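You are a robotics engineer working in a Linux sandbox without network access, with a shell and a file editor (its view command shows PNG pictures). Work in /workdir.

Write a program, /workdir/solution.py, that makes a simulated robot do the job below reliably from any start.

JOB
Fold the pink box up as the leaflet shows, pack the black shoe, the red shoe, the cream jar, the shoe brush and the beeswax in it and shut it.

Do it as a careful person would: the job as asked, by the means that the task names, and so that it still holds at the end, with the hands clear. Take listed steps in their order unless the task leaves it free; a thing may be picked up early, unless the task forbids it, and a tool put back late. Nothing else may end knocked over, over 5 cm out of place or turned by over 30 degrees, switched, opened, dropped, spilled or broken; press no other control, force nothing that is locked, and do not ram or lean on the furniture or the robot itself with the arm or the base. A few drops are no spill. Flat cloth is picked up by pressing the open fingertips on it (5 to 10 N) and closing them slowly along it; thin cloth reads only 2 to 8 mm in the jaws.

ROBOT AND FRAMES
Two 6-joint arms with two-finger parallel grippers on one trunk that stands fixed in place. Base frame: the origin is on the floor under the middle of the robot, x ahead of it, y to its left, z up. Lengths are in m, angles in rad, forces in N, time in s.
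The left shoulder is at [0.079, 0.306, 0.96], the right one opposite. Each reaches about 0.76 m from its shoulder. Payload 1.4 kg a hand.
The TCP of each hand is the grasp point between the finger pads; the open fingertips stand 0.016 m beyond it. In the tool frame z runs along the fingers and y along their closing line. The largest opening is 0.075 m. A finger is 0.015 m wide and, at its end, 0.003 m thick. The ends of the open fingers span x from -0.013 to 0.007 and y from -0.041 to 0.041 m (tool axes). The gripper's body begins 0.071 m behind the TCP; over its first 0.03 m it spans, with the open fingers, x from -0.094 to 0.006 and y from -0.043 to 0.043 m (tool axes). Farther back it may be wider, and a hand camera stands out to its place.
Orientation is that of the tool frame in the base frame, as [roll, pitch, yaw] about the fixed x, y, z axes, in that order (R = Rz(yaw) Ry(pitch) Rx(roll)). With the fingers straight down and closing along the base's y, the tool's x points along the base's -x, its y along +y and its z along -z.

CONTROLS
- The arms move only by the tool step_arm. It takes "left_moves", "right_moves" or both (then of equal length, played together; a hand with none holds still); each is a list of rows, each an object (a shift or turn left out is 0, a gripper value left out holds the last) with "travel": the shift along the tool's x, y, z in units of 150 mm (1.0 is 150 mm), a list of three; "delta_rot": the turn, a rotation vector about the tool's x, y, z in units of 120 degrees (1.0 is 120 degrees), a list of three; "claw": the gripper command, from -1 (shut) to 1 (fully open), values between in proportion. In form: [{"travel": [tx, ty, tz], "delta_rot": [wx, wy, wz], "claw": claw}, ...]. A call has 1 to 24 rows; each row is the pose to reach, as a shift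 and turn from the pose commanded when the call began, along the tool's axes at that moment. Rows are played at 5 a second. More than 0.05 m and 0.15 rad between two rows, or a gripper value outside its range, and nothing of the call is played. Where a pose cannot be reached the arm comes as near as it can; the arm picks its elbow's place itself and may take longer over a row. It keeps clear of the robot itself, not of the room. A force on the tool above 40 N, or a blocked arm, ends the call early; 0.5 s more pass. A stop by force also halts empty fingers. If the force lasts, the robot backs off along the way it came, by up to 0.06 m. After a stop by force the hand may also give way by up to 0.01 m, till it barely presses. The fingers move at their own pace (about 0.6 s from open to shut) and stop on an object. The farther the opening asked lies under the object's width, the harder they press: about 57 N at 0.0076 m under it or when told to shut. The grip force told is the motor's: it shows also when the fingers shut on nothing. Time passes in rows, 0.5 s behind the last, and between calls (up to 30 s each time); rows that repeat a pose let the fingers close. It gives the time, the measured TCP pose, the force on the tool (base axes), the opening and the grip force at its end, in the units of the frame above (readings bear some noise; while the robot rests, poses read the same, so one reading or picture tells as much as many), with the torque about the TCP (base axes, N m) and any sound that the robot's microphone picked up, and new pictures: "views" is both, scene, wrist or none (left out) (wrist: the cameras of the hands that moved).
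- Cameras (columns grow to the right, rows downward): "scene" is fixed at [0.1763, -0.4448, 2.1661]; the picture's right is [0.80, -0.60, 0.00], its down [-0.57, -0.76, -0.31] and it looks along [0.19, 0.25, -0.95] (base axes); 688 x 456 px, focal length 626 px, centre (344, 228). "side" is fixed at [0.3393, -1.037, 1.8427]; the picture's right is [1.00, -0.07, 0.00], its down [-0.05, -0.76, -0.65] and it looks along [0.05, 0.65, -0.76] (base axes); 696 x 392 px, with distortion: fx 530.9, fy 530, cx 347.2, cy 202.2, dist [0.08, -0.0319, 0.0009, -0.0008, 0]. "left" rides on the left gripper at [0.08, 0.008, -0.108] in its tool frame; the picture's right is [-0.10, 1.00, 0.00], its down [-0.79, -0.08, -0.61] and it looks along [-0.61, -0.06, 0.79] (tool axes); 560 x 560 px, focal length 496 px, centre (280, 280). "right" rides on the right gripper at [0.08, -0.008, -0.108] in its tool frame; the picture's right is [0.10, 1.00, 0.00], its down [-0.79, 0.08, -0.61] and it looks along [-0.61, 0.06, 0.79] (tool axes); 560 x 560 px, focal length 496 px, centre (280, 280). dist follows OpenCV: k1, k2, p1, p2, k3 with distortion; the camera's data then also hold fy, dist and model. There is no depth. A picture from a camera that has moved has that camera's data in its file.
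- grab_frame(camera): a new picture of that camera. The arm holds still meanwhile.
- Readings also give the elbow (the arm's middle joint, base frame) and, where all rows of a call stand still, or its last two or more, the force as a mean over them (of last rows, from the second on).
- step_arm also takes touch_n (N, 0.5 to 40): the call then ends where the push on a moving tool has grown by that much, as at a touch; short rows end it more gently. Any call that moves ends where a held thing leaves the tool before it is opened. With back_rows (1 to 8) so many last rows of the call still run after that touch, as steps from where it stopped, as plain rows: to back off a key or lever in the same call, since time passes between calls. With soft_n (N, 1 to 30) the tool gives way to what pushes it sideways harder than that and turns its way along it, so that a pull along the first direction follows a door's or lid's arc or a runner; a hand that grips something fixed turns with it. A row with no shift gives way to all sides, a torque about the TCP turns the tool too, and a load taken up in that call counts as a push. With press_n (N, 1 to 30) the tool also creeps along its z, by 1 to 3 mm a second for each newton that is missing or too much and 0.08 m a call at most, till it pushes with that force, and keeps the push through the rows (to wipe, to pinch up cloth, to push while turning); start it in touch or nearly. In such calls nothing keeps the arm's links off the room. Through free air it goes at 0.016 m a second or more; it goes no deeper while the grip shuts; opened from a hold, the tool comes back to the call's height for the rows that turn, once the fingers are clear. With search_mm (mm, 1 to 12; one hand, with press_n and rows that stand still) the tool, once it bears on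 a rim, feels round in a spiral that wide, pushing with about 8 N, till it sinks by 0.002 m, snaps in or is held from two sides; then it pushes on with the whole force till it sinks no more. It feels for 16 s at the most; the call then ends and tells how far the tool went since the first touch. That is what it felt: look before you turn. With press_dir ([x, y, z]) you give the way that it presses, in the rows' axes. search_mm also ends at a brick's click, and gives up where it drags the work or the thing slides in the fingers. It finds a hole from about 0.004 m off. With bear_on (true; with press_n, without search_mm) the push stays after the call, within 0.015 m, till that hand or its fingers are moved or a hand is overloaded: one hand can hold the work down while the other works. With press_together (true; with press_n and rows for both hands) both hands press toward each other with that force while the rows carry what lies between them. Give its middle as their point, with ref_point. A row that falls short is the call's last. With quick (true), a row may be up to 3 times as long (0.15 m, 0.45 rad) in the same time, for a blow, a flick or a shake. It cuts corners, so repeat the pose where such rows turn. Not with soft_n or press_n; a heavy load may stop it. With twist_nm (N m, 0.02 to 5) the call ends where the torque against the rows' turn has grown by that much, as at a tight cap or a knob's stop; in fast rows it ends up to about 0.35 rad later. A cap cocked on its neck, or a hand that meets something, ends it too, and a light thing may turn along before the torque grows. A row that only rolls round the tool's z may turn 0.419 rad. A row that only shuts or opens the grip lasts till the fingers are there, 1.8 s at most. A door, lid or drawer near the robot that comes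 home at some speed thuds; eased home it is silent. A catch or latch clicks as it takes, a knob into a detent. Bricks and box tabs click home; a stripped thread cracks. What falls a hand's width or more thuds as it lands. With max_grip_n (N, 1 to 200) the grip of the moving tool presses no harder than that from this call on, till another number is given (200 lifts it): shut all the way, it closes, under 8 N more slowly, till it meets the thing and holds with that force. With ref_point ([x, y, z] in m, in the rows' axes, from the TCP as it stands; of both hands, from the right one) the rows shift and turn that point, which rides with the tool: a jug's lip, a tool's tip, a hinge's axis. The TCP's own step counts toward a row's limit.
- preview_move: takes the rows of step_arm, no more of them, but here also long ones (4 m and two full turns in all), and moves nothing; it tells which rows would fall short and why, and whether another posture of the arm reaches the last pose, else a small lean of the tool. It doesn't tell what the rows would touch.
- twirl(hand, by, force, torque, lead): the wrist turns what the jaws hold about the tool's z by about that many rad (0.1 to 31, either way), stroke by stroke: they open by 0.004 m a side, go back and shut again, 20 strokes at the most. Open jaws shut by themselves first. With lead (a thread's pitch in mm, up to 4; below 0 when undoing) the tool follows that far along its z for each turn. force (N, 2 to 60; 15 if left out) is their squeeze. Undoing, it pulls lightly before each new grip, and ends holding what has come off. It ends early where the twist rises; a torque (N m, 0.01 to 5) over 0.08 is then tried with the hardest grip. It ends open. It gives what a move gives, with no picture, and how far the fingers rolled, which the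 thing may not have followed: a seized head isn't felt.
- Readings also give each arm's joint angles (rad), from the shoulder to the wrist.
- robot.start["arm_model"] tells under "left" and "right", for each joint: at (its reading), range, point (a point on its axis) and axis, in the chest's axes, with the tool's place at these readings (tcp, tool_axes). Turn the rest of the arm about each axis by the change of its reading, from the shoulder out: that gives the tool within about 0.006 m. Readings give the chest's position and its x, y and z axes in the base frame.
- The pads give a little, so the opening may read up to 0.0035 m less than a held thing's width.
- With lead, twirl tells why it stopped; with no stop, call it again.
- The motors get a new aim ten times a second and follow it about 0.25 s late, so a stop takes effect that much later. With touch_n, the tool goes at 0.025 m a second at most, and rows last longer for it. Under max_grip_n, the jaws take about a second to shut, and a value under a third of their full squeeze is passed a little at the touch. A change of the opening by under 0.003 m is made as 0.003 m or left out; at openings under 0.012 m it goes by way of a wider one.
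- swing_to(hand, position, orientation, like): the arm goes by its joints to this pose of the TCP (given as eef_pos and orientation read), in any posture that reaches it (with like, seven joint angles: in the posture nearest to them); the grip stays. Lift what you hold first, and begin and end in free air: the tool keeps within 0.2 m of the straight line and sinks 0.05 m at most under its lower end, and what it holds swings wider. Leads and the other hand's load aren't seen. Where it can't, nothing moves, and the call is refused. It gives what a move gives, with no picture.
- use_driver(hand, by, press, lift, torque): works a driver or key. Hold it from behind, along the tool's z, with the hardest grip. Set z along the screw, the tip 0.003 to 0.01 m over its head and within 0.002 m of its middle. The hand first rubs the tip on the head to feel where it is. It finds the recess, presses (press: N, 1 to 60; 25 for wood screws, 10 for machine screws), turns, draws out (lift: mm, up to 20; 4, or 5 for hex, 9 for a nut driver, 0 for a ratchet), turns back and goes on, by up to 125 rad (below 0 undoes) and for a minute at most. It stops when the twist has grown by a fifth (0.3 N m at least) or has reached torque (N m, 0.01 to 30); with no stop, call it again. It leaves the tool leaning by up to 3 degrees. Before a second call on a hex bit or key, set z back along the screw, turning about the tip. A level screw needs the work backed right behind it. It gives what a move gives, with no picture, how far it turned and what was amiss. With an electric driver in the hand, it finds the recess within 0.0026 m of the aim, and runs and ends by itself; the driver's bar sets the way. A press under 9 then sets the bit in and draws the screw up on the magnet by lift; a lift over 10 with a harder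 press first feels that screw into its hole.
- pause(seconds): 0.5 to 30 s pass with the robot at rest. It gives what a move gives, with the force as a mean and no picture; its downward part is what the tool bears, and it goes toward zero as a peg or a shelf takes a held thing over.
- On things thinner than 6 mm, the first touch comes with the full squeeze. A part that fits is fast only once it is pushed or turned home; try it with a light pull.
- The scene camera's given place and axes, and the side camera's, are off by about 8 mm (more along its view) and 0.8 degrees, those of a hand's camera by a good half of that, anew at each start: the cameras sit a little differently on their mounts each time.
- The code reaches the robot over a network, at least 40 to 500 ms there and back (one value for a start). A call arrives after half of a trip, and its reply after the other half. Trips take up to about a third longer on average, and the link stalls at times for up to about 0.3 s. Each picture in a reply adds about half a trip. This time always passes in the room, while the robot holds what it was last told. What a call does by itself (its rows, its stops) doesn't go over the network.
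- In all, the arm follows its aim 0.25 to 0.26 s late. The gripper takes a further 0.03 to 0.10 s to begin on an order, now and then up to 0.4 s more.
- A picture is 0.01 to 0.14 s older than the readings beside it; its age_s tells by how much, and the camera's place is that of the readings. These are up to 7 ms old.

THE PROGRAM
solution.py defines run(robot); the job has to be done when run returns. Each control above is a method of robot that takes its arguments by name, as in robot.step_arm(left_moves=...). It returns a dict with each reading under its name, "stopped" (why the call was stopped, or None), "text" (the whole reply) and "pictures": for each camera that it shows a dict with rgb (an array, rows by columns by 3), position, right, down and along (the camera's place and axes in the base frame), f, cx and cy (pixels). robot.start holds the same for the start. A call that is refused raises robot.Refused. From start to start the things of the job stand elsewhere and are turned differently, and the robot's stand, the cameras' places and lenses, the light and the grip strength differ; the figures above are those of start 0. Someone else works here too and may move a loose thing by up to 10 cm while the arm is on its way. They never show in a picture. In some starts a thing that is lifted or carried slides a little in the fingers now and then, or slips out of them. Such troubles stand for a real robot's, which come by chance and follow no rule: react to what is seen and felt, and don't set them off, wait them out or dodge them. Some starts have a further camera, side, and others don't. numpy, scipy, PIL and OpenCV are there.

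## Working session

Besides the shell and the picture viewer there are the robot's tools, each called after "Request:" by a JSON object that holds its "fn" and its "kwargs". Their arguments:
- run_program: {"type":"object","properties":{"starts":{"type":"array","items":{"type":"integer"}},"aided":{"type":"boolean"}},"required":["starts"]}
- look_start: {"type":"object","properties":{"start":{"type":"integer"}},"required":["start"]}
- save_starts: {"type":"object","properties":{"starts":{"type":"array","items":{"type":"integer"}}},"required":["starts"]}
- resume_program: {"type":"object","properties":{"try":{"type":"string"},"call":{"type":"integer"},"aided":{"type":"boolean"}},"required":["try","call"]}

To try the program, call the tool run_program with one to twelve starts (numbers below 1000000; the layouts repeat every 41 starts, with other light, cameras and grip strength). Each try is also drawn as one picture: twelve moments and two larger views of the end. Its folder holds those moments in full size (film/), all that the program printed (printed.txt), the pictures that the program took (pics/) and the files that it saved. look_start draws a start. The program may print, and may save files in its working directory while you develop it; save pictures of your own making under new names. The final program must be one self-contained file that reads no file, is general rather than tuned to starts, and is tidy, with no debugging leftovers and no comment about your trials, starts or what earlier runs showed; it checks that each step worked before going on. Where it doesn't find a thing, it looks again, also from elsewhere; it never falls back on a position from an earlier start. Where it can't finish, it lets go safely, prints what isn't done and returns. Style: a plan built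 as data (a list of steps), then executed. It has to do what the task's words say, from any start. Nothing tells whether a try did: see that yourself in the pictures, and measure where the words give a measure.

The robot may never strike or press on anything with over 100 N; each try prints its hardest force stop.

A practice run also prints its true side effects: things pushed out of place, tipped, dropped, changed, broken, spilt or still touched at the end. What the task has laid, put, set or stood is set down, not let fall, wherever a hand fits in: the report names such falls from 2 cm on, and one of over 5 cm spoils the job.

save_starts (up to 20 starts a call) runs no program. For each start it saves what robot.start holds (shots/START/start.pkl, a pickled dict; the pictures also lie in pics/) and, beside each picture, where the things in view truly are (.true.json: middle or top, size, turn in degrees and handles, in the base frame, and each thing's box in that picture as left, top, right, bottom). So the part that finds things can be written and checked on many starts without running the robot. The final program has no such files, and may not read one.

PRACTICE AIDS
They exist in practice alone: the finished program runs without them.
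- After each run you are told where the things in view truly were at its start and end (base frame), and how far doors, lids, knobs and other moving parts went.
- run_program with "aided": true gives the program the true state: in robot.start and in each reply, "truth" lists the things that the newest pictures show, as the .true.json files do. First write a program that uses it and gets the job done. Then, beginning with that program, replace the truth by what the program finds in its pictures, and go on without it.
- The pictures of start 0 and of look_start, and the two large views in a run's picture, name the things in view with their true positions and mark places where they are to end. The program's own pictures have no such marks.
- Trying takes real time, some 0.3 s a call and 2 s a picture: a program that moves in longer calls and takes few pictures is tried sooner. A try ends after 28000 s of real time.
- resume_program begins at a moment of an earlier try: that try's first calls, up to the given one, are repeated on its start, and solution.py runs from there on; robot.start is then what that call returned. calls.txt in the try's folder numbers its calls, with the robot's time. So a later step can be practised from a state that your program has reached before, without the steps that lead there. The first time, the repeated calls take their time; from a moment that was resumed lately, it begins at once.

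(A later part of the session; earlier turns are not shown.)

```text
truly, at the end (base frame, m): pink box middle [0.319, -0.057, 0.741], turned 0.0 degrees; black shoe middle [0.362, -0.086, 0.758], turned -93.0 degrees; pink box inside top [0.319, -0.055, 0.743], turned 0.0 degrees; red shoe middle [0.365, -0.029, 0.758], turned -89.0 degrees; cream jar middle [0.236, -0.079, 0.758], turned 101.0 degrees; beeswax middle [0.283, -0.081, 0.754], turned 86.0 degrees; orange last forepart middle [0.376, -0.545, 0.767], turned -90.0 degrees; red last forepart middle [0.377, -0.63, 0.767], turned -90.0 degrees; green last forepart middle [0.376, -0.715, 0.767], turned -90.0 degrees; yellow last forepart middle [0.521, -0.63, 0.767], turned -90.0 degrees; blue last forepart middle [0.521, -0.715, 0.767], turned -90.0 degrees
truly, parts that move: pink box right front ear turns from 90 (shut) to 0 (open) degrees: 0 at the start, -40.8 to 151.8 on the way, 89.5 at the end; pink box right side turns from 90 (shut) to 0 (open) degrees: 0 at the start, 0 to 151.1 on the way, 89.8 at the end; pink box wall top turns from 90 (shut) to 0 (open) degrees: -0 at the start, -0 to 98.4 on the way, 82.9 at the end; pink box inner wall turns from 90 (shut) to 0 (open) degrees: 0 at the start, -0.2 to 111.4 on the way, 96.1 at the end; pink box front wall turns from 90 (shut) to 0 (open) degrees: -0 at the start, -0.2 to 92.5 on the way, 89.3 at the end; pink box right back ear turns from 90 (shut) to 0 (open) degrees: 0 at the start, -41.3 to 147.2 on the way, 89.3 at the end; pink box back wall turns from 90 (shut) to 0 (open) degrees: -0 at the start, -8.9 to 90.6 on the way, 87.1 at the end; pink box right lid wing turns from 90 (shut) to 0 (open) degrees: 0 at the start, -0.1 to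 147.7 on the way, 87.2 at the end
The box is folded, packed and shut.

start 353: the program ran to its end; ended at 1364 s after 819 calls; force stops 0; side effects: none; picture: runs/117_start353/film.png
truly, at the start (base frame, m): pink box middle [0.5, -0.138, 0.741], turned 19.0 degrees; black shoe middle [0.669, 0.199, 0.755], turned 169.0 degrees; pink box inside top [0.5, -0.136, 0.743], turned 19.0 degrees; red shoe middle [0.52, 0.204, 0.755], turned -129.0 degrees; cream jar middle [0.429, -0.519, 0.755], turned -52.0 degrees; shoe brush middle [0.52, -0.346, 0.753], turned -73.0 degrees; beeswax middle [0.353, -0.407, 0.751], turned 138.0 degrees; pink box left side middle [0.366, -0.184, 0.741], turned to 0.0 degrees (shut 90.0, open 0.0); pink box left front ear middle [0.396, -0.271, 0.741], turned to 0.0 degrees (shut 90.0, open 0.0); pink box left back ear middle [0.337, -0.1, 0.741], turned to 0.0 degrees (shut 90.0, open 0.0); pink box front wall middle [0.53, -0.222, 0.741], turned to -0.0 degrees (shut 90.0, open 0.0); pink box wall top middle [0.538, -0.245, 0.741], turned to -0.0 degrees (shut 90.0, open 0.0); pink box left lid wing middle [0.317, -0.014, 0.741], turned to 0.0 degrees (shut 90.0, open 0.0); pink box inner wall middle [0.545, -0.267, 0.741], turned to 0.0 degrees (shut 90.0, open 0.0); pink box back wall middle [0.471, -0.053, 0.741], turned to -0.0 degrees (shut 90.0, open 0.0); pink box lid flap middle [0.416, 0.103, 0.741], turned to 0.0 degrees (shut 90.0, open 0.0)
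truly, at the end (base frame, m): pink box middle [0.352, -0.052, 0.741], turned -17.0 degrees; black shoe middle [0.396, -0.092, 0.758], turned -110.0 degrees; pink box inside top [0.352, -0.051, 0.743], turned -17.0 degrees; red shoe middle [0.408, -0.041, 0.758], turned -107.0 degrees; cream jar middle [0.269, -0.048, 0.758], turned -150.0 degrees; shoe brush middle [0.312, 0.0, 0.756], turned -114.0 degrees; beeswax middle [0.315, -0.059, 0.754], turned -104.0 degrees; orange last forepart middle [0.426, -0.595, 0.767], turned -90.0 degrees; red last forepart middle [0.427, -0.68, 0.767], turned -90.0 degrees; green last forepart middle [0.426, -0.765, 0.767], turned -90.0 degrees; yellow last forepart middle [0.571, -0.68, 0.767], turned -90.0 degrees
truly, parts that move: pink box left side turns from 90 (shut) to 0 (open) degrees: 0 at the start, 0 to 149.3 on the way, 89.6 at the end; pink box left front ear turns from 90 (shut) to 0 (open) degrees: 0 at the start, -33.3 to 153.3 on the way, 89.5 at the end; pink box left back ear turns from 90 (shut) to 0 (open) degrees: 0 at the start, -33.9 to 152.9 on the way, 89.3 at the end; pink box front wall turns from 90 (shut) to 0 (open) degrees: -0 at the start, -1.9 to 91.4 on the way, 89.3 at the end; pink box wall top turns from 90 (shut) to 0 (open) degrees: -0 at the start, -0 to 98.4 on the way, 83.2 at the end; pink box left lid wing turns from 90 (shut) to 0 (open) degrees: 0 at the start, -0.1 to 149 on the way, 87.3 at the end; pink box inner wall turns from 90 (shut) to 0 (open) degrees: 0 at the start, 0 to 109.7 on the way, 95.8 at the end; pink box back wall turns from 90 (shut) to 0 (open) degrees: -0 at the start, -5.3 to 90.6 on the way, 87.1 at the end
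Setback: the black shoe slipped from the jaws
The box is folded, packed and shut.

start 354: the program ran to its end; ended at 1537 s after 804 calls; force stops 0; side effects: none; picture: runs/117_start354/film.png
truly, at the start (base frame, m): pink box middle [0.431, -0.202, 0.741], turned 0.0 degrees; black shoe middle [0.498, 0.207, 0.755], turned -141.0 degrees; pink box inside top [0.431, -0.2, 0.743], turned 0.0 degrees; red shoe middle [0.339, 0.23, 0.755], turned -57.0 degrees; cream jar middle [0.329, -0.497, 0.755], turned 146.0 degrees; shoe brush middle [0.484, -0.5, 0.753], turned -110.0 degrees; beeswax middle [0.298, -0.427, 0.751], turned -176.0 degrees; pink box left lid wing middle [0.3, -0.024, 0.741], turned to 0.0 degrees (shut 90.0, open 0.0); pink box left back ear middle [0.29, -0.111, 0.741], turned to 0.0 degrees (shut 90.0, open 0.0); pink box left front ear middle [0.288, -0.292, 0.741], turned to 0.0 degrees (shut 90.0, open 0.0); pink box lid flap middle [0.433, 0.053, 0.741], turned to 0.0 degrees (shut 90.0, open 0.0); pink box lid middle [0.432, -0.027, 0.741], turned to -0.0 degrees (shut 90.0, open 0.0); pink box left side middle [0.289, -0.201, 0.741], turned to 0.0 degrees (shut 90.0, open 0.0); pink box back wall middle [0.432, -0.112, 0.741], turned to -0.0 degrees (shut 90.0, open 0.0); pink box front wall middle [0.43, -0.292, 0.741], turned to -0.0 degrees (shut 90.0, open 0.0); pink box wall top middle [0.43, -0.315, 0.741], turned to -0.0 degrees (shut 90.0, open 0.0)
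truly, at the end (base frame, m): pink box middle [0.358, -0.031, 0.741], turned -2.0 degrees; pink box inside top [0.359, -0.029, 0.743], turned -2.0 degrees; red shoe middle [0.414, -0.001, 0.758], turned -91.0 degrees; cream jar middle [0.277, -0.049, 0.758], turned -119.0 degrees; shoe brush middle [0.3, 0.01, 0.756], turned -92.0 degrees; beeswax middle [0.321, -0.05, 0.754], turned -91.0 degrees; orange last forepart middle [0.376, -0.595, 0.767], turned -90.0 degrees; red last forepart middle [0.377, -0.68, 0.767], turned -90.0 degrees; green last forepart middle [0.376, -0.765, 0.767], turned -90.0 degrees; yellow last forepart middle [0.521, -0.68, 0.767], turned -90.0 degrees; blue last forepart middle [0.521, -0.765, 0.767], turned -90.0 degrees
truly, parts that move: pink box left lid wing turns from 90 (shut) to 0 (open) degrees: 0 at the start, -0.3 to 149.2 on the way, 87.3 at the end; pink box left back ear turns from 90 (shut) to 0 (open) degrees: 0 at the start, -33.5 to 152.2 on the way, 89.3 at the end; pink box left front ear turns from 90 (shut) to 0 (open) degrees: 0 at the start, -32.9 to 152.3 on the way, 89.5 at the end; pink box lid flap turns from 90 (shut) to 0 (open) degrees: 0 at the start, 0 to 116.1 on the way, 83.6 at the end; pink box lid turns from 90 (shut) to 0 (open) degrees: -0 at the start, -1.4 to 95.8 on the way, 95.8 at the end; pink box left side turns from 90 (shut) to 0 (open) degrees: 0 at the start, 0 to 149.1 on the way, 88.8 at the end; pink box back wall turns from 90 (shut) to 0 (open) degrees: -0 at the start, -0.9 to 90.6 on the way, 87.1 at the end; pink box front wall turns from 90 (shut) to 0 (open) degrees: -0 at the start, -2.5 to 91.4 on the way, 89.3 at the end
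Setback: the left side slipped off the finger
The box is folded, packed and shut.

start 355: the program ran to its end; ended at 1544 s after 821 calls; force stops 0; side effects: none; picture: runs/117_start355/film.png
truly, at the start (base frame, m): pink box middle [0.433, -0.149, 0.741], turned 2.0 degrees; black shoe middle [0.547, 0.253, 0.755], turned -51.0 degrees; pink box inside top [0.433, -0.147, 0.743], turned 2.0 degrees; red shoe middle [0.388, 0.252, 0.755], turned -85.0 degrees; cream jar middle [0.398, -0.382, 0.755], turned -114.0 degrees; shoe brush middle [0.559, -0.38, 0.753], turned -95.0 degrees; beeswax middle [0.304, -0.345, 0.751], turned -36.0 degrees; pink box left lid wing middle [0.294, 0.023, 0.741], turned to 0.0 degrees (shut 90.0, open 0.0); red last forepart middle [0.377, -0.58, 0.767], turned -90.0 degrees; green last forepart middle [0.376, -0.665, 0.767], turned -90.0 degrees; pink box left back ear middle [0.288, -0.066, 0.741], turned to 0.0 degrees (shut 90.0, open 0.0); orange last forepart middle [0.376, -0.495, 0.767], turned -90.0 degrees; pink box lid middle [0.426, 0.025, 0.741], turned to -0.0 degrees (shut 90.0, open 0.0); pink box lid flap middle [0.423, 0.105, 0.741], turned to 0.0 degrees (shut 90.0, open 0.0); pink box back wall middle [0.429, -0.059, 0.741], turned to -0.0 degrees (shut 90.0, open 0.0); pink box left side middle [0.291, -0.155, 0.741], turned to 0.0 degrees (shut 90.0, open 0.0)
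truly, at the end (base frame, m): pink box middle [0.391, 0.088, 0.741], turned 30.0 degrees; black shoe middle [0.441, 0.086, 0.758], turned 120.0 degrees; pink box inside top [0.39, 0.09, 0.743], turned 30.0 degrees; red shoe middle [0.412, 0.142, 0.758], turned 119.0 degrees; cream jar middle [0.329, 0.024, 0.758], turned 147.0 degrees; shoe brush middle [0.315, 0.086, 0.756], turned 120.0 degrees; beeswax middle [0.369, 0.053, 0.754], turned 116.0 degrees; red last forepart middle [0.377, -0.58, 0.767], turned -90.0 degrees; orange last forepart middle [0.376, -0.495, 0.767], turned -90.0 degrees; green last forepart middle [0.376, -0.665, 0.767], turned -90.0 degrees; yellow last forepart middle [0.521, -0.58, 0.767], turned -90.0 degrees; blue last forepart middle [0.521, -0.665, 0.767], turned -90.0 degrees
truly, parts that move: pink box left lid wing turns from 90 (shut) to 0 (open) degrees: 0 at the start, 0 to 148.7 on the way, 87.3 at the end; pink box left back ear turns from 90 (shut) to 0 (open) degrees: 0 at the start, -35.8 to 152.3 on the way, 89.4 at the end; pink box lid turns from 90 (shut) to 0 (open) degrees: -0 at the start, -1.3 to 95.8 on the way, 95.8 at the end; pink box lid flap turns from 90 (shut) to 0 (open) degrees: 0 at the start, 0 to 116.4 on the way, 83.7 at the end; pink box back wall turns from 90 (shut) to 0 (open) degrees: -0 at the start, -1.9 to 90.7 on the way, 87.1 at the end; pink box left side turns from 90 (shut) to 0 (open) degrees: 0 at the start, 0 to 149.7 on the way, 88.7 at the end; pink box left front ear turns from 90 (shut) to 0 (open) degrees: 0 at the start, -35.2 to 152.8 on the way, 89.5 at the end; pink box inner wall turns from 90 (shut) to 0 (open) degrees: 0 at the start, 0 to 113.3 on the way, 98.2 at the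 end
Setback: the cream jar is not where it was
Setback: the cream jar is not where it was
Setback: the box is not where it was
The box is folded, packed and shut.

start 356: the program ran to its end; ended at 1523 s after 894 calls; force stops 0; side effects: none; picture: runs/117_start356/film.png
truly, at the start (base frame, m): pink box middle [0.451, 0.001, 0.741], turned 12.0 degrees; black shoe middle [0.401, 0.316, 0.755], turned -54.0 degrees; pink box inside top [0.451, 0.003, 0.743], turned 12.0 degrees; red shoe middle [0.465, 0.412, 0.755], turned -92.0 degrees; cream jar middle [0.393, -0.266, 0.755], turned 145.0 degrees; shoe brush middle [0.566, -0.367, 0.753], turned -126.0 degrees; beeswax middle [0.286, -0.168, 0.751], turned 124.0 degrees; pink box left front ear middle [0.331, -0.117, 0.741], turned to 0.0 degrees (shut 90.0, open 0.0); pink box left side middle [0.312, -0.027, 0.741], turned to 0.0 degrees (shut 90.0, open 0.0); pink box left lid wing middle [0.286, 0.148, 0.741], turned to 0.0 degrees (shut 90.0, open 0.0); pink box left back ear middle [0.294, 0.06, 0.741], turned to 0.0 degrees (shut 90.0, open 0.0); pink box front wall middle [0.469, -0.087, 0.741], turned to -0.0 degrees (shut 90.0, open 0.0); pink box wall top middle [0.474, -0.11, 0.741], turned to -0.0 degrees (shut 90.0, open 0.0); pink box inner wall middle [0.479, -0.133, 0.741], turned to 0.0 degrees (shut 90.0, open 0.0); pink box lid middle [0.416, 0.172, 0.741], turned to -0.0 degrees (shut 90.0, open 0.0); pink box back wall middle [0.433, 0.089, 0.741], turned to -0.0 degrees (shut 90.0, open 0.0)
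truly, at the end (base frame, m): pink box middle [0.403, -0.072, 0.741], turned 151.0 degrees; black shoe middle [0.371, -0.027, 0.758], turned -119.0 degrees; pink box inside top [0.402, -0.074, 0.743], turned 151.0 degrees; red shoe middle [0.346, -0.08, 0.758], turned -121.0 degrees; cream jar middle [0.484, -0.095, 0.758], turned 87.0 degrees; shoe brush middle [0.44, -0.137, 0.756], turned -120.0 degrees; beeswax middle [0.443, -0.072, 0.754], turned 64.0 degrees; red last forepart middle [0.377, -0.53, 0.767], turned -90.0 degrees; green last forepart middle [0.376, -0.615, 0.767], turned -90.0 degrees; orange last forepart middle [0.376, -0.445, 0.767], turned -90.0 degrees; yellow last forepart middle [0.521, -0.53, 0.767], turned -90.0 degrees; blue last forepart middle [0.521, -0.615, 0.767], turned -90.0 degrees
truly, parts that move: pink box left front ear turns from 90 (shut) to 0 (open) degrees: 0 at the start, -25.2 to 152.3 on the way, 89.5 at the end; pink box left side turns from 90 (shut) to 0 (open) degrees: 0 at the start, 0 to 146.5 on the way, 88.9 at the end; pink box left lid wing turns from 90 (shut) to 0 (open) degrees: 0 at the start, 0 to 148.6 on the way, 87.3 at the end; pink box left back ear turns from 90 (shut) to 0 (open) degrees: 0 at the start, -25.6 to 152.4 on the way, 89.3 at the end; pink box front wall turns from 90 (shut) to 0 (open) degrees: -0 at the start, -0.7 to 91.5 on the way, 89.4 at the end; pink box wall top turns from 90 (shut) to 0 (open) degrees: -0 at the start, -0.2 to 97.8 on the way, 80.3 at the end; pink box inner wall turns from 90 (shut) to 0 (open) degrees: 0 at the start, 0 to 107.3 on the way, 98.5 at the end; pink box lid turns from 90 (shut) to 0 (open) degrees: -0 at the start, -1 to 95.8 on the way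, 95.8 at the end
Setback: the left arm's calibration did not come out
The box is folded, packed and shut.

start 357: the program ran to its end; ended at 1538 s after 861 calls; force stops 0; side effects: none; picture: runs/117_start357/film.png
truly, at the start (base frame, m): pink box middle [0.477, -0.185, 0.741], turned 10.0 degrees; black shoe middle [0.409, 0.19, 0.755], turned 68.0 degrees; pink box inside top [0.477, -0.184, 0.743], turned 10.0 degrees; red shoe middle [0.621, 0.137, 0.755], turned -114.0 degrees; cream jar middle [0.457, -0.466, 0.755], turned -132.0 degrees; shoe brush middle [0.549, -0.41, 0.753], turned -149.0 degrees; beeswax middle [0.346, -0.446, 0.751], turned 110.0 degrees; pink box left front ear middle [0.354, -0.301, 0.741], turned to 0.0 degrees (shut 90.0, open 0.0); pink box left lid wing middle [0.315, -0.036, 0.741], turned to 0.0 degrees (shut 90.0, open 0.0); pink box left side middle [0.338, -0.211, 0.741], turned to 0.0 degrees (shut 90.0, open 0.0); pink box left back ear middle [0.322, -0.124, 0.741], turned to 0.0 degrees (shut 90.0, open 0.0); pink box lid flap middle [0.431, 0.065, 0.741], turned to 0.0 degrees (shut 90.0, open 0.0); pink box wall top middle [0.498, -0.297, 0.741], turned to -0.0 degrees (shut 90.0, open 0.0); pink box inner wall middle [0.502, -0.32, 0.741], turned to 0.0 degrees (shut 90.0, open 0.0); pink box front wall middle [0.494, -0.274, 0.741], turned to -0.0 degrees (shut 90.0, open 0.0); pink box lid middle [0.446, -0.014, 0.741], turned to -0.0 degrees (shut 90.0, open 0.0)
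truly, at the end (base frame, m): pink box middle [0.43, -0.115, 0.741], turned 151.0 degrees; black shoe middle [0.407, -0.068, 0.758], turned 64.0 degrees; pink box inside top [0.43, -0.117, 0.743], turned 151.0 degrees; red shoe middle [0.373, -0.117, 0.758], turned 61.0 degrees; cream jar middle [0.509, -0.135, 0.758], turned -14.0 degrees; shoe brush middle [0.459, -0.175, 0.756], turned 67.0 degrees; beeswax middle [0.469, -0.114, 0.754], turned -119.0 degrees; orange last forepart middle [0.426, -0.545, 0.767], turned -90.0 degrees; red last forepart middle [0.427, -0.63, 0.767], turned -90.0 degrees; green last forepart middle [0.426, -0.715, 0.767], turned -90.0 degrees; yellow last forepart middle [0.571, -0.63, 0.767], turned -90.0 degrees
truly, parts that move: pink box left front ear turns from 90 (shut) to 0 (open) degrees: 0 at the start, -40.4 to 152.8 on the way, 89.5 at the end; pink box left lid wing turns from 90 (shut) to 0 (open) degrees: 0 at the start, -0.1 to 148.6 on the way, 87.2 at the end; pink box left side turns from 90 (shut) to 0 (open) degrees: 0 at the start, 0 to 150.9 on the way, 89.8 at the end; pink box left back ear turns from 90 (shut) to 0 (open) degrees: 0 at the start, -41 to 152.1 on the way, 89.3 at the end; pink box lid flap turns from 90 (shut) to 0 (open) degrees: 0 at the start, 0 to 115 on the way, 83.6 at the end; pink box wall top turns from 90 (shut) to 0 (open) degrees: -0 at the start, -0 to 97.5 on the way, 80.4 at the end; pink box inner wall turns from 90 (shut) to 0 (open) degrees: 0 at the start, -0.1 to 109.4 on the way, 98.4 at the end; pink box front wall turns from 90 (shut) to 0 (open) degrees: -0 at the start, -0.3 to 91.4 on the way, 89.4 at the end
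Setback: a move was stopped (stopped in row 24 (right hand): the arm was blocked (hand on something outside); the commanded pose is now the measured one)
Setback: the red shoe is not between the jaws
The box is folded, packed and shut.

start 358: the program ran to its end; ended at 1499 s after 811 calls; force stops 0; side effects: none; picture: runs/117_start358/film.png
truly, at the start (base frame, m): pink box middle [0.382, -0.055, 0.741], turned 33.0 degrees; black shoe middle [0.363, 0.273, 0.755], turned -76.0 degrees; pink box inside top [0.381, -0.053, 0.743], turned 33.0 degrees; red shoe middle [0.368, 0.351, 0.755], turned 87.0 degrees; cream jar middle [0.283, -0.388, 0.755], turned -85.0 degrees; shoe brush middle [0.542, -0.287, 0.753], turned -81.0 degrees; beeswax middle [0.464, -0.438, 0.751], turned 40.0 degrees; pink box left front ear middle [0.311, -0.208, 0.741], turned to 0.0 degrees (shut 90.0, open 0.0); pink box inner wall middle [0.455, -0.17, 0.741], turned to 0.0 degrees (shut 90.0, open 0.0); pink box wall top middle [0.443, -0.15, 0.741], turned to -0.0 degrees (shut 90.0, open 0.0); pink box front wall middle [0.43, -0.13, 0.741], turned to -0.0 degrees (shut 90.0, open 0.0); pink box lid middle [0.288, 0.092, 0.741], turned to -0.0 degrees (shut 90.0, open 0.0); pink box left side middle [0.262, -0.131, 0.741], turned to 0.0 degrees (shut 90.0, open 0.0); pink box lid flap middle [0.245, 0.16, 0.741], turned to 0.0 degrees (shut 90.0, open 0.0); pink box back wall middle [0.334, 0.021, 0.741], turned to -0.0 degrees (shut 90.0, open 0.0); pink box left lid wing middle [0.175, 0.023, 0.741], turned to 0.0 degrees (shut 90.0, open 0.0)
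truly, at the end (base frame, m): pink box middle [0.43, 0.094, 0.741], turned 30.0 degrees; black shoe middle [0.481, 0.095, 0.758], turned -62.0 degrees; pink box inside top [0.429, 0.095, 0.743], turned 30.0 degrees; red shoe middle [0.455, 0.145, 0.758], turned 122.0 degrees; cream jar middle [0.367, 0.035, 0.758], turned -90.0 degrees; shoe brush middle [0.358, 0.098, 0.756], turned -61.0 degrees; beeswax middle [0.411, 0.059, 0.754], turned 120.0 degrees; red last forepart middle [0.327, -0.58, 0.767], turned -90.0 degrees; orange last forepart middle [0.326, -0.495, 0.767], turned -90.0 degrees; green last forepart middle [0.326, -0.665, 0.767], turned -90.0 degrees; yellow last forepart middle [0.471, -0.58, 0.767], turned -90.0 degrees; blue last forepart middle [0.471, -0.665, 0.767], turned -90.0 degrees
truly, parts that move: pink box left front ear turns from 90 (shut) to 0 (open) degrees: 0 at the start, -25.5 to 152.5 on the way, 89.5 at the end; pink box inner wall turns from 90 (shut) to 0 (open) degrees: 0 at the start, 0 to 111.3 on the way, 96.4 at the end; pink box wall top turns from 90 (shut) to 0 (open) degrees: -0 at the start, -0.1 to 98.2 on the way, 82.5 at the end; pink box front wall turns from 90 (shut) to 0 (open) degrees: -0 at the start, -0 to 91.3 on the way, 89.3 at the end; pink box lid turns from 90 (shut) to 0 (open) degrees: -0 at the start, -1.3 to 95.8 on the way, 95.8 at the end; pink box left side turns from 90 (shut) to 0 (open) degrees: 0 at the start, 0 to 146.7 on the way, 88.7 at the end; pink box lid flap turns from 90 (shut) to 0 (open) degrees: 0 at the start, 0 to 116.1 on the way, 83.7 at the end; pink box back wall turns from 90 (shut) to 0 (open) degrees: -0 at the start, -2 to 90.7 on the way, 87.1 at the end
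Setback: the left arm's calibration did not come out
The box is folded, packed and shut.

start 359: the program ran to its end; ended at 1761 s after 1021 calls; force stops 0; side effects: none; picture: runs/117_start359/film.png
truly, at the start (base frame, m): pink box middle [0.344, -0.134, 0.741], turned 12.0 degrees; black shoe middle [0.322, 0.21, 0.755], turned 32.0 degrees; pink box inside top [0.344, -0.132, 0.743], turned 12.0 degrees; red shoe middle [0.336, 0.31, 0.755], turned -91.0 degrees; cream jar middle [0.211, -0.376, 0.755], turned 161.0 degrees; shoe brush middle [0.322, -0.363, 0.753], turned -176.0 degrees; beeswax middle [0.247, -0.445, 0.751], turned 172.0 degrees; pink box lid middle [0.309, 0.037, 0.741], turned to -0.0 degrees (shut 90.0, open 0.0); pink box back wall middle [0.326, -0.046, 0.741], turned to -0.0 degrees (shut 90.0, open 0.0); pink box left lid wing middle [0.179, 0.013, 0.741], turned to 0.0 degrees (shut 90.0, open 0.0); pink box lid flap middle [0.293, 0.116, 0.741], turned to 0.0 degrees (shut 90.0, open 0.0); pink box left back ear middle [0.187, -0.075, 0.741], turned to 0.0 degrees (shut 90.0, open 0.0); pink box left front ear middle [0.223, -0.252, 0.741], turned to 0.0 degrees (shut 90.0, open 0.0); pink box inner wall middle [0.372, -0.268, 0.741], turned to 0.0 degrees (shut 90.0, open 0.0); pink box wall top middle [0.367, -0.245, 0.741], turned to -0.0 degrees (shut 90.0, open 0.0); pink box front wall middle [0.362, -0.222, 0.741], turned to -0.0 degrees (shut 90.0, open 0.0)
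truly, at the end (base frame, m): pink box middle [0.416, -0.252, 0.741], turned 90.0 degrees; black shoe middle [0.44, -0.203, 0.758], turned 179.0 degrees; pink box inside top [0.415, -0.252, 0.743], turned 90.0 degrees; red shoe middle [0.384, -0.208, 0.758], turned 178.0 degrees; cream jar middle [0.288, -0.44, 0.762], turned -28.0 degrees; shoe brush middle [0.382, -0.315, 0.756], turned 174.0 degrees; beeswax middle [0.438, -0.283, 0.754], turned 178.0 degrees; orange last forepart middle [0.276, -0.545, 0.767], turned -90.0 degrees; red last forepart middle [0.277, -0.63, 0.767], turned -90.0 degrees; green last forepart middle [0.276, -0.715, 0.767], turned -90.0 degrees; pink box left lid wing middle [0.241, -0.373, 0.769], turned to 68.6 degrees (shut 90.0, open 0.0); yellow last forepart middle [0.421, -0.63, 0.767], turned -90.0 degrees; pink box left back ear middle [0.349, -0.35, 0.762], turned to 88.5 degrees (shut 90.0, open 0.0); blue last forepart middle [0.421, -0.715, 0.767], turned -90.0 degrees; pink box left side middle [0.415, -0.374, 0.762], turned to 88.8 degrees (shut 90.0, open 0.0); pink box lid flap middle [0.175, -0.25, 0.777], turned to 67.1 degrees (shut 90.0, open 0.0)
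truly, parts that move: pink box lid turns from 90 (shut) to 0 (open) degrees: -0 at the start, -2.7 to 12.8 on the way, -1 at the end; pink box back wall turns from 90 (shut) to 0 (open) degrees: -0 at the start, -7.6 to 41 on the way, 7.6 at the end; pink box left lid wing turns from 90 (shut) to 0 (open) degrees: 0 at the start, 0 to 148.5 on the way, 68.6 at the end; pink box lid flap turns from 90 (shut) to 0 (open) degrees: 0 at the start, -0.1 to 116.3 on the way, 67.1 at the end; pink box left back ear turns from 90 (shut) to 0 (open) degrees: 0 at the start, -27.8 to 151.8 on the way, 88.5 at the end; pink box left front ear turns from 90 (shut) to 0 (open) degrees: 0 at the start, -27.8 to 152.6 on the way, 89.5 at the end; pink box inner wall turns from 90 (shut) to 0 (open) degrees: 0 at the start, -0.2 to 109.7 on the way, 93.9 at the end; pink box wall top turns from 90 (shut) to 0 (open) degrees: -0 at the start, -0.2 to 97.9 on the way, 85 at the end
Setback: the cream jar is not where it was
Setback: the cream jar is not where it was
Setback: the cream jar is not where it was
Setback: the cream jar is not where it was
Setback: the cream jar is not where it was
Setback: the cream jar is not where it was
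Setback: the cream jar is not where it was
Setback: the cream jar is not where it was
Setback: the cream jar is not where it was
Setback: the cream jar is not between the jaws
Setback: the cream jar is not where it was
Setback: there is no place for the box at which the arms can go on
Setback: there is no place for the box at which the arms can go on
Not done: pack the things; shut the lid

start 346: the program ran to its end; ended at 1832 s after 1005 calls; force stops 0; side effects: none; picture: runs/117_start346/film.png
truly, at the start (base frame, m): pink box middle [0.369, -0.078, 0.741], turned -2.0 degrees; black shoe middle [0.467, 0.286, 0.755], turned 96.0 degrees; pink box inside top [0.369, -0.077, 0.743], turned -2.0 degrees; red shoe middle [0.308, 0.339, 0.755], turned -48.0 degrees; cream jar middle [0.199, -0.373, 0.755], turned 26.0 degrees; shoe brush middle [0.521, -0.323, 0.753], turned -135.0 degrees; beeswax middle [0.433, -0.295, 0.751], turned -139.0 degrees; pink box lid middle [0.376, 0.096, 0.741], turned to -0.0 degrees (shut 90.0, open 0.0); pink box inner wall middle [0.363, -0.215, 0.741], turned to 0.0 degrees (shut 90.0, open 0.0); pink box wall top middle [0.364, -0.192, 0.741], turned to -0.0 degrees (shut 90.0, open 0.0); pink box back wall middle [0.372, 0.011, 0.741], turned to -0.0 degrees (shut 90.0, open 0.0); pink box left lid wing middle [0.244, 0.104, 0.741], turned to 0.0 degrees (shut 90.0, open 0.0); pink box front wall middle [0.365, -0.168, 0.741], turned to -0.0 degrees (shut 90.0, open 0.0); pink box left back ear middle [0.231, 0.017, 0.741], turned to 0.0 degrees (shut 90.0, open 0.0); pink box lid flap middle [0.379, 0.176, 0.741], turned to 0.0 degrees (shut 90.0, open 0.0); pink box left front ear middle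 [0.223, -0.164, 0.741], turned to 0.0 degrees (shut 90.0, open 0.0)
truly, at the end (base frame, m): pink box middle [0.435, -0.089, 0.741], turned 151.0 degrees; black shoe middle [0.406, -0.042, 0.758], turned -121.0 degrees; pink box inside top [0.434, -0.091, 0.743], turned 151.0 degrees; red shoe middle [0.38, -0.096, 0.758], turned -122.0 degrees; cream jar middle [0.516, -0.114, 0.758], turned -155.0 degrees; shoe brush middle [0.472, -0.156, 0.756], turned 64.0 degrees; beeswax middle [0.474, -0.084, 0.754], turned -105.0 degrees; red last forepart middle [0.327, -0.53, 0.767], turned -90.0 degrees; green last forepart middle [0.326, -0.615, 0.767], turned -90.0 degrees; orange last forepart middle [0.326, -0.445, 0.767], turned -90.0 degrees; yellow last forepart middle [0.471, -0.53, 0.767], turned -90.0 degrees; blue last forepart middle [0.471, -0.615, 0.767], turned -90.0 degrees
truly, parts that move: pink box lid turns from 90 (shut) to 0 (open) degrees: -0 at the start, -2.3 to 95.9 on the way, 95.8 at the end; pink box inner wall turns from 90 (shut) to 0 (open) degrees: 0 at the start, -0.2 to 109.8 on the way, 95.5 at the end; pink box wall top turns from 90 (shut) to 0 (open) degrees: -0 at the start, -0.1 to 98.1 on the way, 83.4 at the end; pink box back wall turns from 90 (shut) to 0 (open) degrees: -0 at the start, -1.4 to 90.6 on the way, 87.1 at the end; pink box left lid wing turns from 90 (shut) to 0 (open) degrees: 0 at the start, 0 to 149 on the way, 87.6 at the end; pink box front wall turns from 90 (shut) to 0 (open) degrees: -0 at the start, -0.1 to 91.4 on the way, 89.3 at the end; pink box left back ear turns from 90 (shut) to 0 (open) degrees: 0 at the start, -42 to 152.1 on the way, 89.3 at the end; pink box lid flap turns from 90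 (shut) to 0 (open) degrees: 0 at the start, 0 to 115.6 on the way, 83.6 at the end
Setback: the left side slipped off the finger
Setback: the cream jar is not where it was
Setback: the cream jar is not where it was
Setback: the cream jar is not where it was
Setback: the cream jar is not where it was
Setback: the cream jar is not where it was
Setback: the cream jar is not where it was
Setback: the cream jar is not where it was
The box is folded, packed and shut.
```

```bash
cd /workdir; for s in 359 346 355 349; do echo "#### $s"; grep -nE "look cream|Setback|== (draw|aside|DO cream|STAGE)|survey.*cre" runs/117_start$s/log.txt | sed -E 's/survey.*missing/survey missing/' | cut -c1-170 | awk 'NR<=70' | grep -v "survey missing \[\]" ; done
```

```text
#### 359
1:== STAGE 0 calibrate the arms
30:== STAGE 1 bring the things within reach
31:== STAGE 2 fold up the sides
35:== aside shoe brush 14 right [ 314. -367.   94.] [ 339. -431.  120.]
125:== STAGE 3 fold the four ears in
141:== aside black shoe 14 right [315. 207. 122.] [ 439. -456.   90.]
196:== STAGE 4 fold the front wall up, over and into its slots
230:== STAGE 5 raise the back wall with the lid
233:== aside red shoe 10 left [332. 308.   0.] [514. 319.   0.]
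255:== STAGE 6 fold the lid's wings in
294:== STAGE 7 fold the lid's flap in
314:== STAGE 8 pack the things
369:== DO cream jar score 11 at [423.8 -43.5 112.7] Grasp r{}(0, 15, 0) c2 Grasp r{}(0, 15, 0) c5
370:  look cream jar 0.82 [ 0. -1. -2.] 0
371:Setback: the cream jar is not where it was
376:== DO cream jar score 11 at [423.3 -43.2 112.6] Grasp r{}(0, 15, 0) c2 Grasp r{}(0, 15, 0) c5
377:  look cream jar 0.83 [ 1. -2.  8.] 0
378:Setback: the cream jar is not where it was
390:== DO cream jar score 11 at [423.2 -79.1 105. ] Grasp r{}(0, 15, 0) c2 Grasp r{}(0, 15, 0) c5
391:  look cream jar 0.83 [ 1. -1. -2.] 0
392:Setback: the cream jar is not where it was
398:== DO cream jar score 11 at [425.  -79.3 104.8] Grasp r{}(0, 15, 0) c2 Grasp r{}(0, 15, 0) c5
399:  look cream jar 0.85 [ 1. -1.  8.] 0
400:Setback: the cream jar is not where it was
413:== DO cream jar score 11 at [ 414.4 -117.   104.9] Grasp r{}(0, 15, 0) c2 Grasp r{}(0, 15, 0) c5
414:  look cream jar 0.82 [1. 0. 8.] 0
415:Setback: the cream jar is not where it was
421:== DO cream jar score 11 at [ 414.4 -116.9  104.9] Grasp r{}(0, 15, 0) c2 Grasp r{}(0, 15, 0) c5
422:  look cream jar 0.84 [ 1. -1. 18.] 0
423:Setback: the cream jar is not where it was
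#### 346
1:== STAGE 0 calibrate the arms
29:== STAGE 1 bring the things within reach
30:== STAGE 2 fold up the sides
34:== aside beeswax 14 right [ 436. -293.   37.] [ 452. -398.   30.]
73:Setback: the left side slipped off the finger
137:== STAGE 3 fold the four ears in
153:== aside black shoe 14 left [ 469.  287. -176.] [427. 402. 120.]
208:== STAGE 4 fold the front wall up, over and into its slots
245:== STAGE 5 raise the back wall with the lid
260:== STAGE 6 fold the lid's wings in
300:== STAGE 7 fold the lid's flap in
321:== STAGE 8 pack the things
374:== aside cream jar 8 right [ 201. -371.    2.] [ 452. -398.    0.]
375:== DO cream jar score 12 at [436.3 -45.6 135.1] Grasp r{}(0, 0, 0) c0 Grasp r{}(0, 0, 0) c4
376:  look cream jar 0.82 [ -1.  -1. -10.] 0
377:Setback: the cream jar is not where it was
381:== aside cream jar 8 right [ 201. -371.    2.] [ 452. -398.    0.]
382:== DO cream jar score 12 at [436.  -45.6 135.1] Grasp r{}(0, 0, 0) c0 Grasp r{}(0, 0, 0) c4
383:  look cream jar 0.83 [ -1.   0. -14.] 0
384:Setback: the cream jar is not where it was
388:== aside cream jar 8 right [ 201. -371.    2.] [ 452. -398.    0.]
396:== aside cream jar 8 right [ 201. -371.    2.] [ 452. -398.    0.]
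397:== DO cream jar score 12 at [425.5 -78.4 135. ] Grasp r{}(0, 0, 0) c0 Grasp r{}(0, 0, 0) c4
398:  look cream jar 0.82 [ -1.   0. -14.] 0
399:Setback: the cream jar is not where it was
403:== aside cream jar 8 right [ 201. -371.    2.] [ 452. -398.    0.]
411:== aside cream jar 8 right [ 201. -371.    2.] [ 452. -398.    0.]
412:== DO cream jar score 12 at [ 434.  -118.2  135.2] Grasp r{}(0, 0, 0) c0 Grasp r{}(0, 0, 0) c4
413:  look cream jar 0.81 [ -1.  -1. -10.] 0
414:Setback: the cream jar is not where it was
418:== aside cream jar 8 right [ 201. -371.    2.] [ 452. -398.    0.]
#### 355
1:== STAGE 0 calibrate the arms
30:== STAGE 1 bring the things within reach
31:== STAGE 2 fold up the sides
104:== STAGE 3 fold the four ears in
120:== aside red shoe 13 left [399. 250.   6.] [489. 367.   0.]
172:== STAGE 4 fold the front wall up, over and into its slots
216:== STAGE 5 raise the back wall with the lid
231:== STAGE 6 fold the lid's wings in
274:== STAGE 7 fold the lid's flap in
296:== STAGE 8 pack the things
298:== aside cream jar 8 right [ 408. -385.   10.] [ 464. -408.   60.]
310:== aside cream jar 8 right [ 408. -385.   10.] [ 464. -408.   60.]
311:== DO cream jar score 12 at [ 434.7 -104.6  149.7] Grasp r{}(0, 0, 0) c4 Grasp r{}(0, 0, 0) c4
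312:  look cream jar 0.78 [ 0. -1. -4.] 71
313:  look cream jar 0.22 [ 0.  0. -4.] 64
314:Setback: the cream jar is not where it was
319:== aside cream jar 8 right [ 408. -385.   10.] [ 464. -408.   60.]
320:== DO cream jar score 12 at [ 434.6 -104.6  149.8] Grasp r{}(0, 0, 0) c4 Grasp r{}(0, 0, 0) c4
321:  look cream jar 0.78 [  1.  -1. -16.] 71
322:  look cream jar 0.22 [-1.  0.  2.] 65
323:Setback: the cream jar is not where it was
328:== aside cream jar 8 right [ 408. -385.   10.] [ 464. -408.   60.]
339:== DO cream jar score 18 at [454.5 -55.6 150.3] Grasp r{}(0, -30, 0) c3 Grasp r{}(0, -30, 0) c6
340:  look cream jar 0.86 [  0.   0. -14.] 63
343:  look cream jar 0.42 [   3.     1.  -142.1] 29
345:  look cream jar 0.61 [   1.     0.  -160.3] 50
395:== STAGE 9 shut the lid
402:Setback: the box is not where it was
#### 349
1:== STAGE 0 calibrate the arms
30:== STAGE 1 bring the things within reach
31:== draw red shoe Drag left c16 [193. 189. 103.] -18.61858851304179
38:== STAGE 2 fold up the sides
42:== aside red shoe 13 right [249.2 167.8 103. ] [ 440. -529.   90.]
130:== STAGE 3 fold the four ears in
146:== aside cream jar 14 right [ 241. -397.    4.] [ 215. -479.    0.]
147:  look cream jar 0.86 [0. 0. 0.] 77
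148:  look cream jar 0.00 None 65
149:Setback: the cream jar is not where it was
198:== STAGE 4 fold the front wall up, over and into its slots
234:== STAGE 5 raise the back wall with the lid
257:== STAGE 6 fold the lid's wings in
304:== STAGE 7 fold the lid's flap in
308:== aside shoe brush 14 right [ 504. -409.   84.] [ 265. -379.    0.]
335:== STAGE 8 pack the things
348:== DO cream jar score 19 at [400.7 -47.3 158.1] Grasp r{}(0, -15, 0) c2 Grasp r{}(0, -15, 0) c5
349:  look cream jar 0.87 [-1.  0.  6.] 74
350:  look cream jar 0.84 [-1. -2.  2.] 54
353:  look cream jar 0.56 [   3.   -1. -158.] 45
355:  look cream jar 0.72 [  -2.     0.  -166.1] 58
398:== STAGE 9 shut the lid
```

View /workdir/runs/117_start359/film.png

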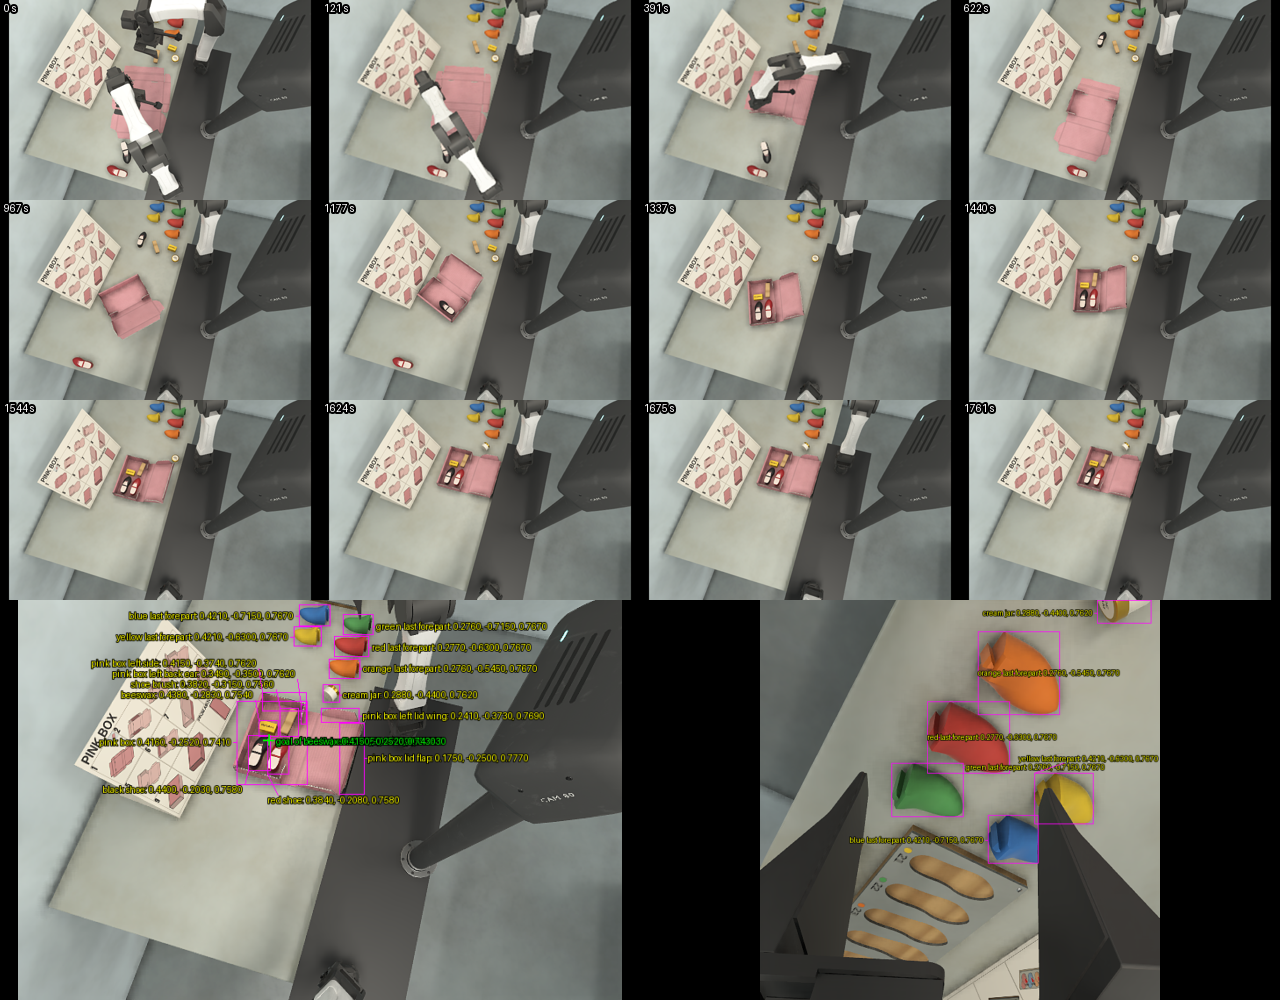

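```bash
cd /workdir && grep -n "past_beam" -B2 -A12 src/a_geom.py | head -50; sed -n 305,316p runs/117_start355/log.txt | cut -c1-200; sed -n 142,152p runs/117_start349/log.txt | cut -c1-250; cat vdev.py; ls runs/117_start355/view_0[5-7]* | tr '\n' ' ' | sed 's/runs.117_start355.view_//g'; echo;  ls runs/117_start349/view_0[2-3]* | tr '\n' ' ' | sed 's/runs.117_start349.view_//g'
```

```text
243-
244-
245:def past_beam(eye, points):
246-    """By how much the sight from an eye down to points passes the beam's top."""
247-    share = np.clip((eye[..., 2:] - BEAM[1, 2]) / np.maximum(eye[..., 2:] - points[..., 2:], 1), 0, 1)
248-    return distance_to(BEAM, eye + (points - eye) * share)
249-
250-
251-# The hand more finely: a finger's far edge and thickness along the tool's z, and the blocks behind the fingers.
252-FINGER_Z, FINGER_EDGE, FINGER_BACK = (-40, -31, -12, TIP), (-94, -45, -27, -6.3), (24, 15.4, 7.5, 2.7)
253-BLOCKS = np.array([((-94, -45, -90), (7, 45, -62)), ((-76, -32, -200), (-12, 32, -85)), ((0, -20, -138), (98, 20, -104))])
254-
255-
256-def hand_clearance(tool, gap, points):
257-    """How far the hand is from the nearest of the points."""
  look red shoe 0.60 [   2.    -1.  -183.7] 51
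    see 577 scene 0.70
    see 577 scene 0.70
  survey [ 434.7 -104.6  149.7] SL92 SR93 FL86 FR90 BL93 BR90 FW90 WT80 IW100 BW30 WL95 WR94 FLAP68 | 424 -101 z741 yaw150 t0 WL87 WR87 FLAP68 missing [] bla[10 -3] cre[10 -3] sho[11 -4] bee[11 -4] re
CHECKPOINT 0577 call 577 t1125 cpu59
== aside cream jar 8 right [ 408. -385.   10.] [ 464. -408.   60.]
== DO cream jar score 12 at [ 434.7 -104.6  149.7] Grasp r{}(0, 0, 0) c4 Grasp r{}(0, 0, 0) c4
  look cream jar 0.78 [ 0. -1. -4.] 71
  look cream jar 0.22 [ 0.  0. -4.] 64
Setback: the cream jar is not where it was
    see 593 scene 0.71
    see 593 scene 0.71
  survey [ 352.4 -157.    89.7] SL92 SR92 FL-16 FR-15 BL-11 BR90 | 354 -156 z741 yaw90 t0 SL90 FL-19 BL-20 missing [] bla[-1 -5] cre[ 0 -3] sho[ 0 -2] bee[ 0 -3] red[ 2 -3]
CHECKPOINT 0280 call 280 t494 cpu24
== station [ 350. -135.  150.] 2.53
== leg [ 352.4 -157.    89.7] [ 350. -135.  150.] 14 of 14 right
== aside cream jar 14 right [ 241. -397.    4.] [ 215. -479.    0.]
  look cream jar 0.86 [0. 0. 0.] 77
  look cream jar 0.00 None 65
Setback: the cream jar is not where it was
    see 295 scene 0.82
  survey [ 351.8 -156.6   89.7] SL92 SR92 FL-15 FR-15 BL-10 BR90 | 354 -156 z741 yaw90 t0 SL90 FL-19 BL-20 missing [] bla[-1 -5] sho[ 0 -2] bee[ 0 -3] red[ 1 -3] cre[-1 -3]
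CHECKPOINT 0295 call 295 t513 cpu26
import pickle,glob,json,sys,os
os.environ['OMP_NUM_THREADS']='1'
exec('\n'.join(l for f in sorted(glob.glob('/workdir/src/*.py')) for l in open(f).read().split('\n') if not l.endswith('#D')))
np.set_printoptions(precision=1,suppress=True,linewidth=200)
def start_view(n):
    s=pickle.load(open(f'shots/{n}/start.pkl','rb')); v=View('scene',s['pictures']['scene']); v.raw=s['pictures']['scene']['rgb']
    T={t['name']:t for t in json.load(open(f'shots/{n}/pics/000_scene.true.json'))['things']}
    return s,v,T
def saved_view(f):
    d=pickle.load(open(f,'rb')); rgb=d['rgb'] if 'rgb' in d else cv2.imdecode(d['png'],1)
    v=View(d['camera'],dict(f=d['focal'],cx=d['centre'][0],cy=d['centre'][1],right=(1,0,0),down=(0,1,0),along=(0,0,1),position=(0,0,0),rgb=rgb))
    v.mount,v.joints,v.gap,v.raw=d['mount'],d['joints'],d['gap'],rgb
    W=World(); W.state,W.covariance=d['state'].copy(),d['cov'].copy()
    return v,W,d
def V(run,start,call): return saved_view(f'runs/{run:03d}_start{start}/view_{call:04d}.pkl')
def mont(I,cols,name='v/a.png',size=None):
    I=[np.clip(i,0,255).astype(np.uint8) for i in I]; I=[i if i.ndim==3 else np.dstack([i]*3) for i in I]
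    size=size or I[0].shape[1::-1]; I=[cv2.resize(i,size,interpolation=cv2.INTER_AREA) if i.shape[1::-1]!=size else i for i in I]; I+=[I[0]*0]*(-len(I)%cols)
    cv2.imwrite(name,np.vstack([np.hstack(I[k:k+cols]) for k in range(0,len(I),cols)])[...,::-1])
def overlay(v,W,k=1):
    im=cv2.resize(v.raw,None,fx=k,fy=k,interpolation=cv2.INTER_CUBIC); tc=inverse(W.camera(v))
    for n,p in W.panels().items():
        pts=apply(tc@p,[(x,y,1.5) for x,y in PANELS[n][3]])
        if (pts[:,2]>20).all(): cv2.polylines(im,[np.round(((v.pixels(pts)+.5)*k-.5)*16).astype(np.int32)],True,(0,255,0),1,cv2.LINE_AA,4)
    return im
def crop(v,W,centre,half,k=3,im=None):
    c=v.pixels(apply(inverse(W.camera(v)),np.array(centre,float)))
    return cv2.resize(cv2.getRectSubPix(v.raw if im is None else im,(2*half,2*half),tuple(map(float,c))),None,fx=k,fy=k,interpolation=cv2.INTER_CUBIC)
def cal_view(n,Ws=[None]):
    if Ws[0] is None: Ws[0]=pickle.load(open('v/worlds.pkl','rb'))
    s,v,T=start_view(n); W=World(); W.state,W.covariance=Ws[0][n][0].copy(),Ws[0][n][1].copy(); return s,v,T,W
def true_pose(t,name):
    x,y,z=np.array(t['centre'])*1000; return shift(x,y,z-THINGS[name][2]/2)@rz(t['yaw']+(90 if 'shoe' in name[-4:] else 0))
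0506.pkl 0518.pkl 0522.pkl 0533.pkl 0539.pkl 0543.pkl 0554.pkl 0558.pkl 0569.pkl 0574.pkl 0577.pkl 0580.pkl 0586.pkl 0593.pkl 0596.pkl 0602.pkl 0609.pkl 0612.pkl 0623.pkl 0627.pkl 0641.pkl 0646.pkl 0649.pkl 0652.pkl 0656.pkl 0664.pkl 0669.pkl 0672.pkl 0676.pkl 0680.pkl 0693.pkl 0698.pkl 0701.pkl 0705.pkl 0710.pkl 0718.pkl 0723.pkl 0727.pkl 0730.pkl 0731.pkl 0737.pkl 0741.pkl 0756.pkl 0759.pkl 0773.pkl 0778.pkl 0782.pkl 0796.pkl 
0220.pkl 0223.pkl 0241.pkl 0245.pkl 0262.pkl 0266.pkl 0270.pkl 0280.pkl 0283.pkl 0288.pkl 0295.pkl 0299.pkl 0306.pkl 0311.pkl 0317.pkl 0327.pkl 0331.pkl 0337.pkl 0348.pkl 0353.pkl 0357.pkl 0367.pkl 0372.pkl 0374.pkl 0378.pkl 
```

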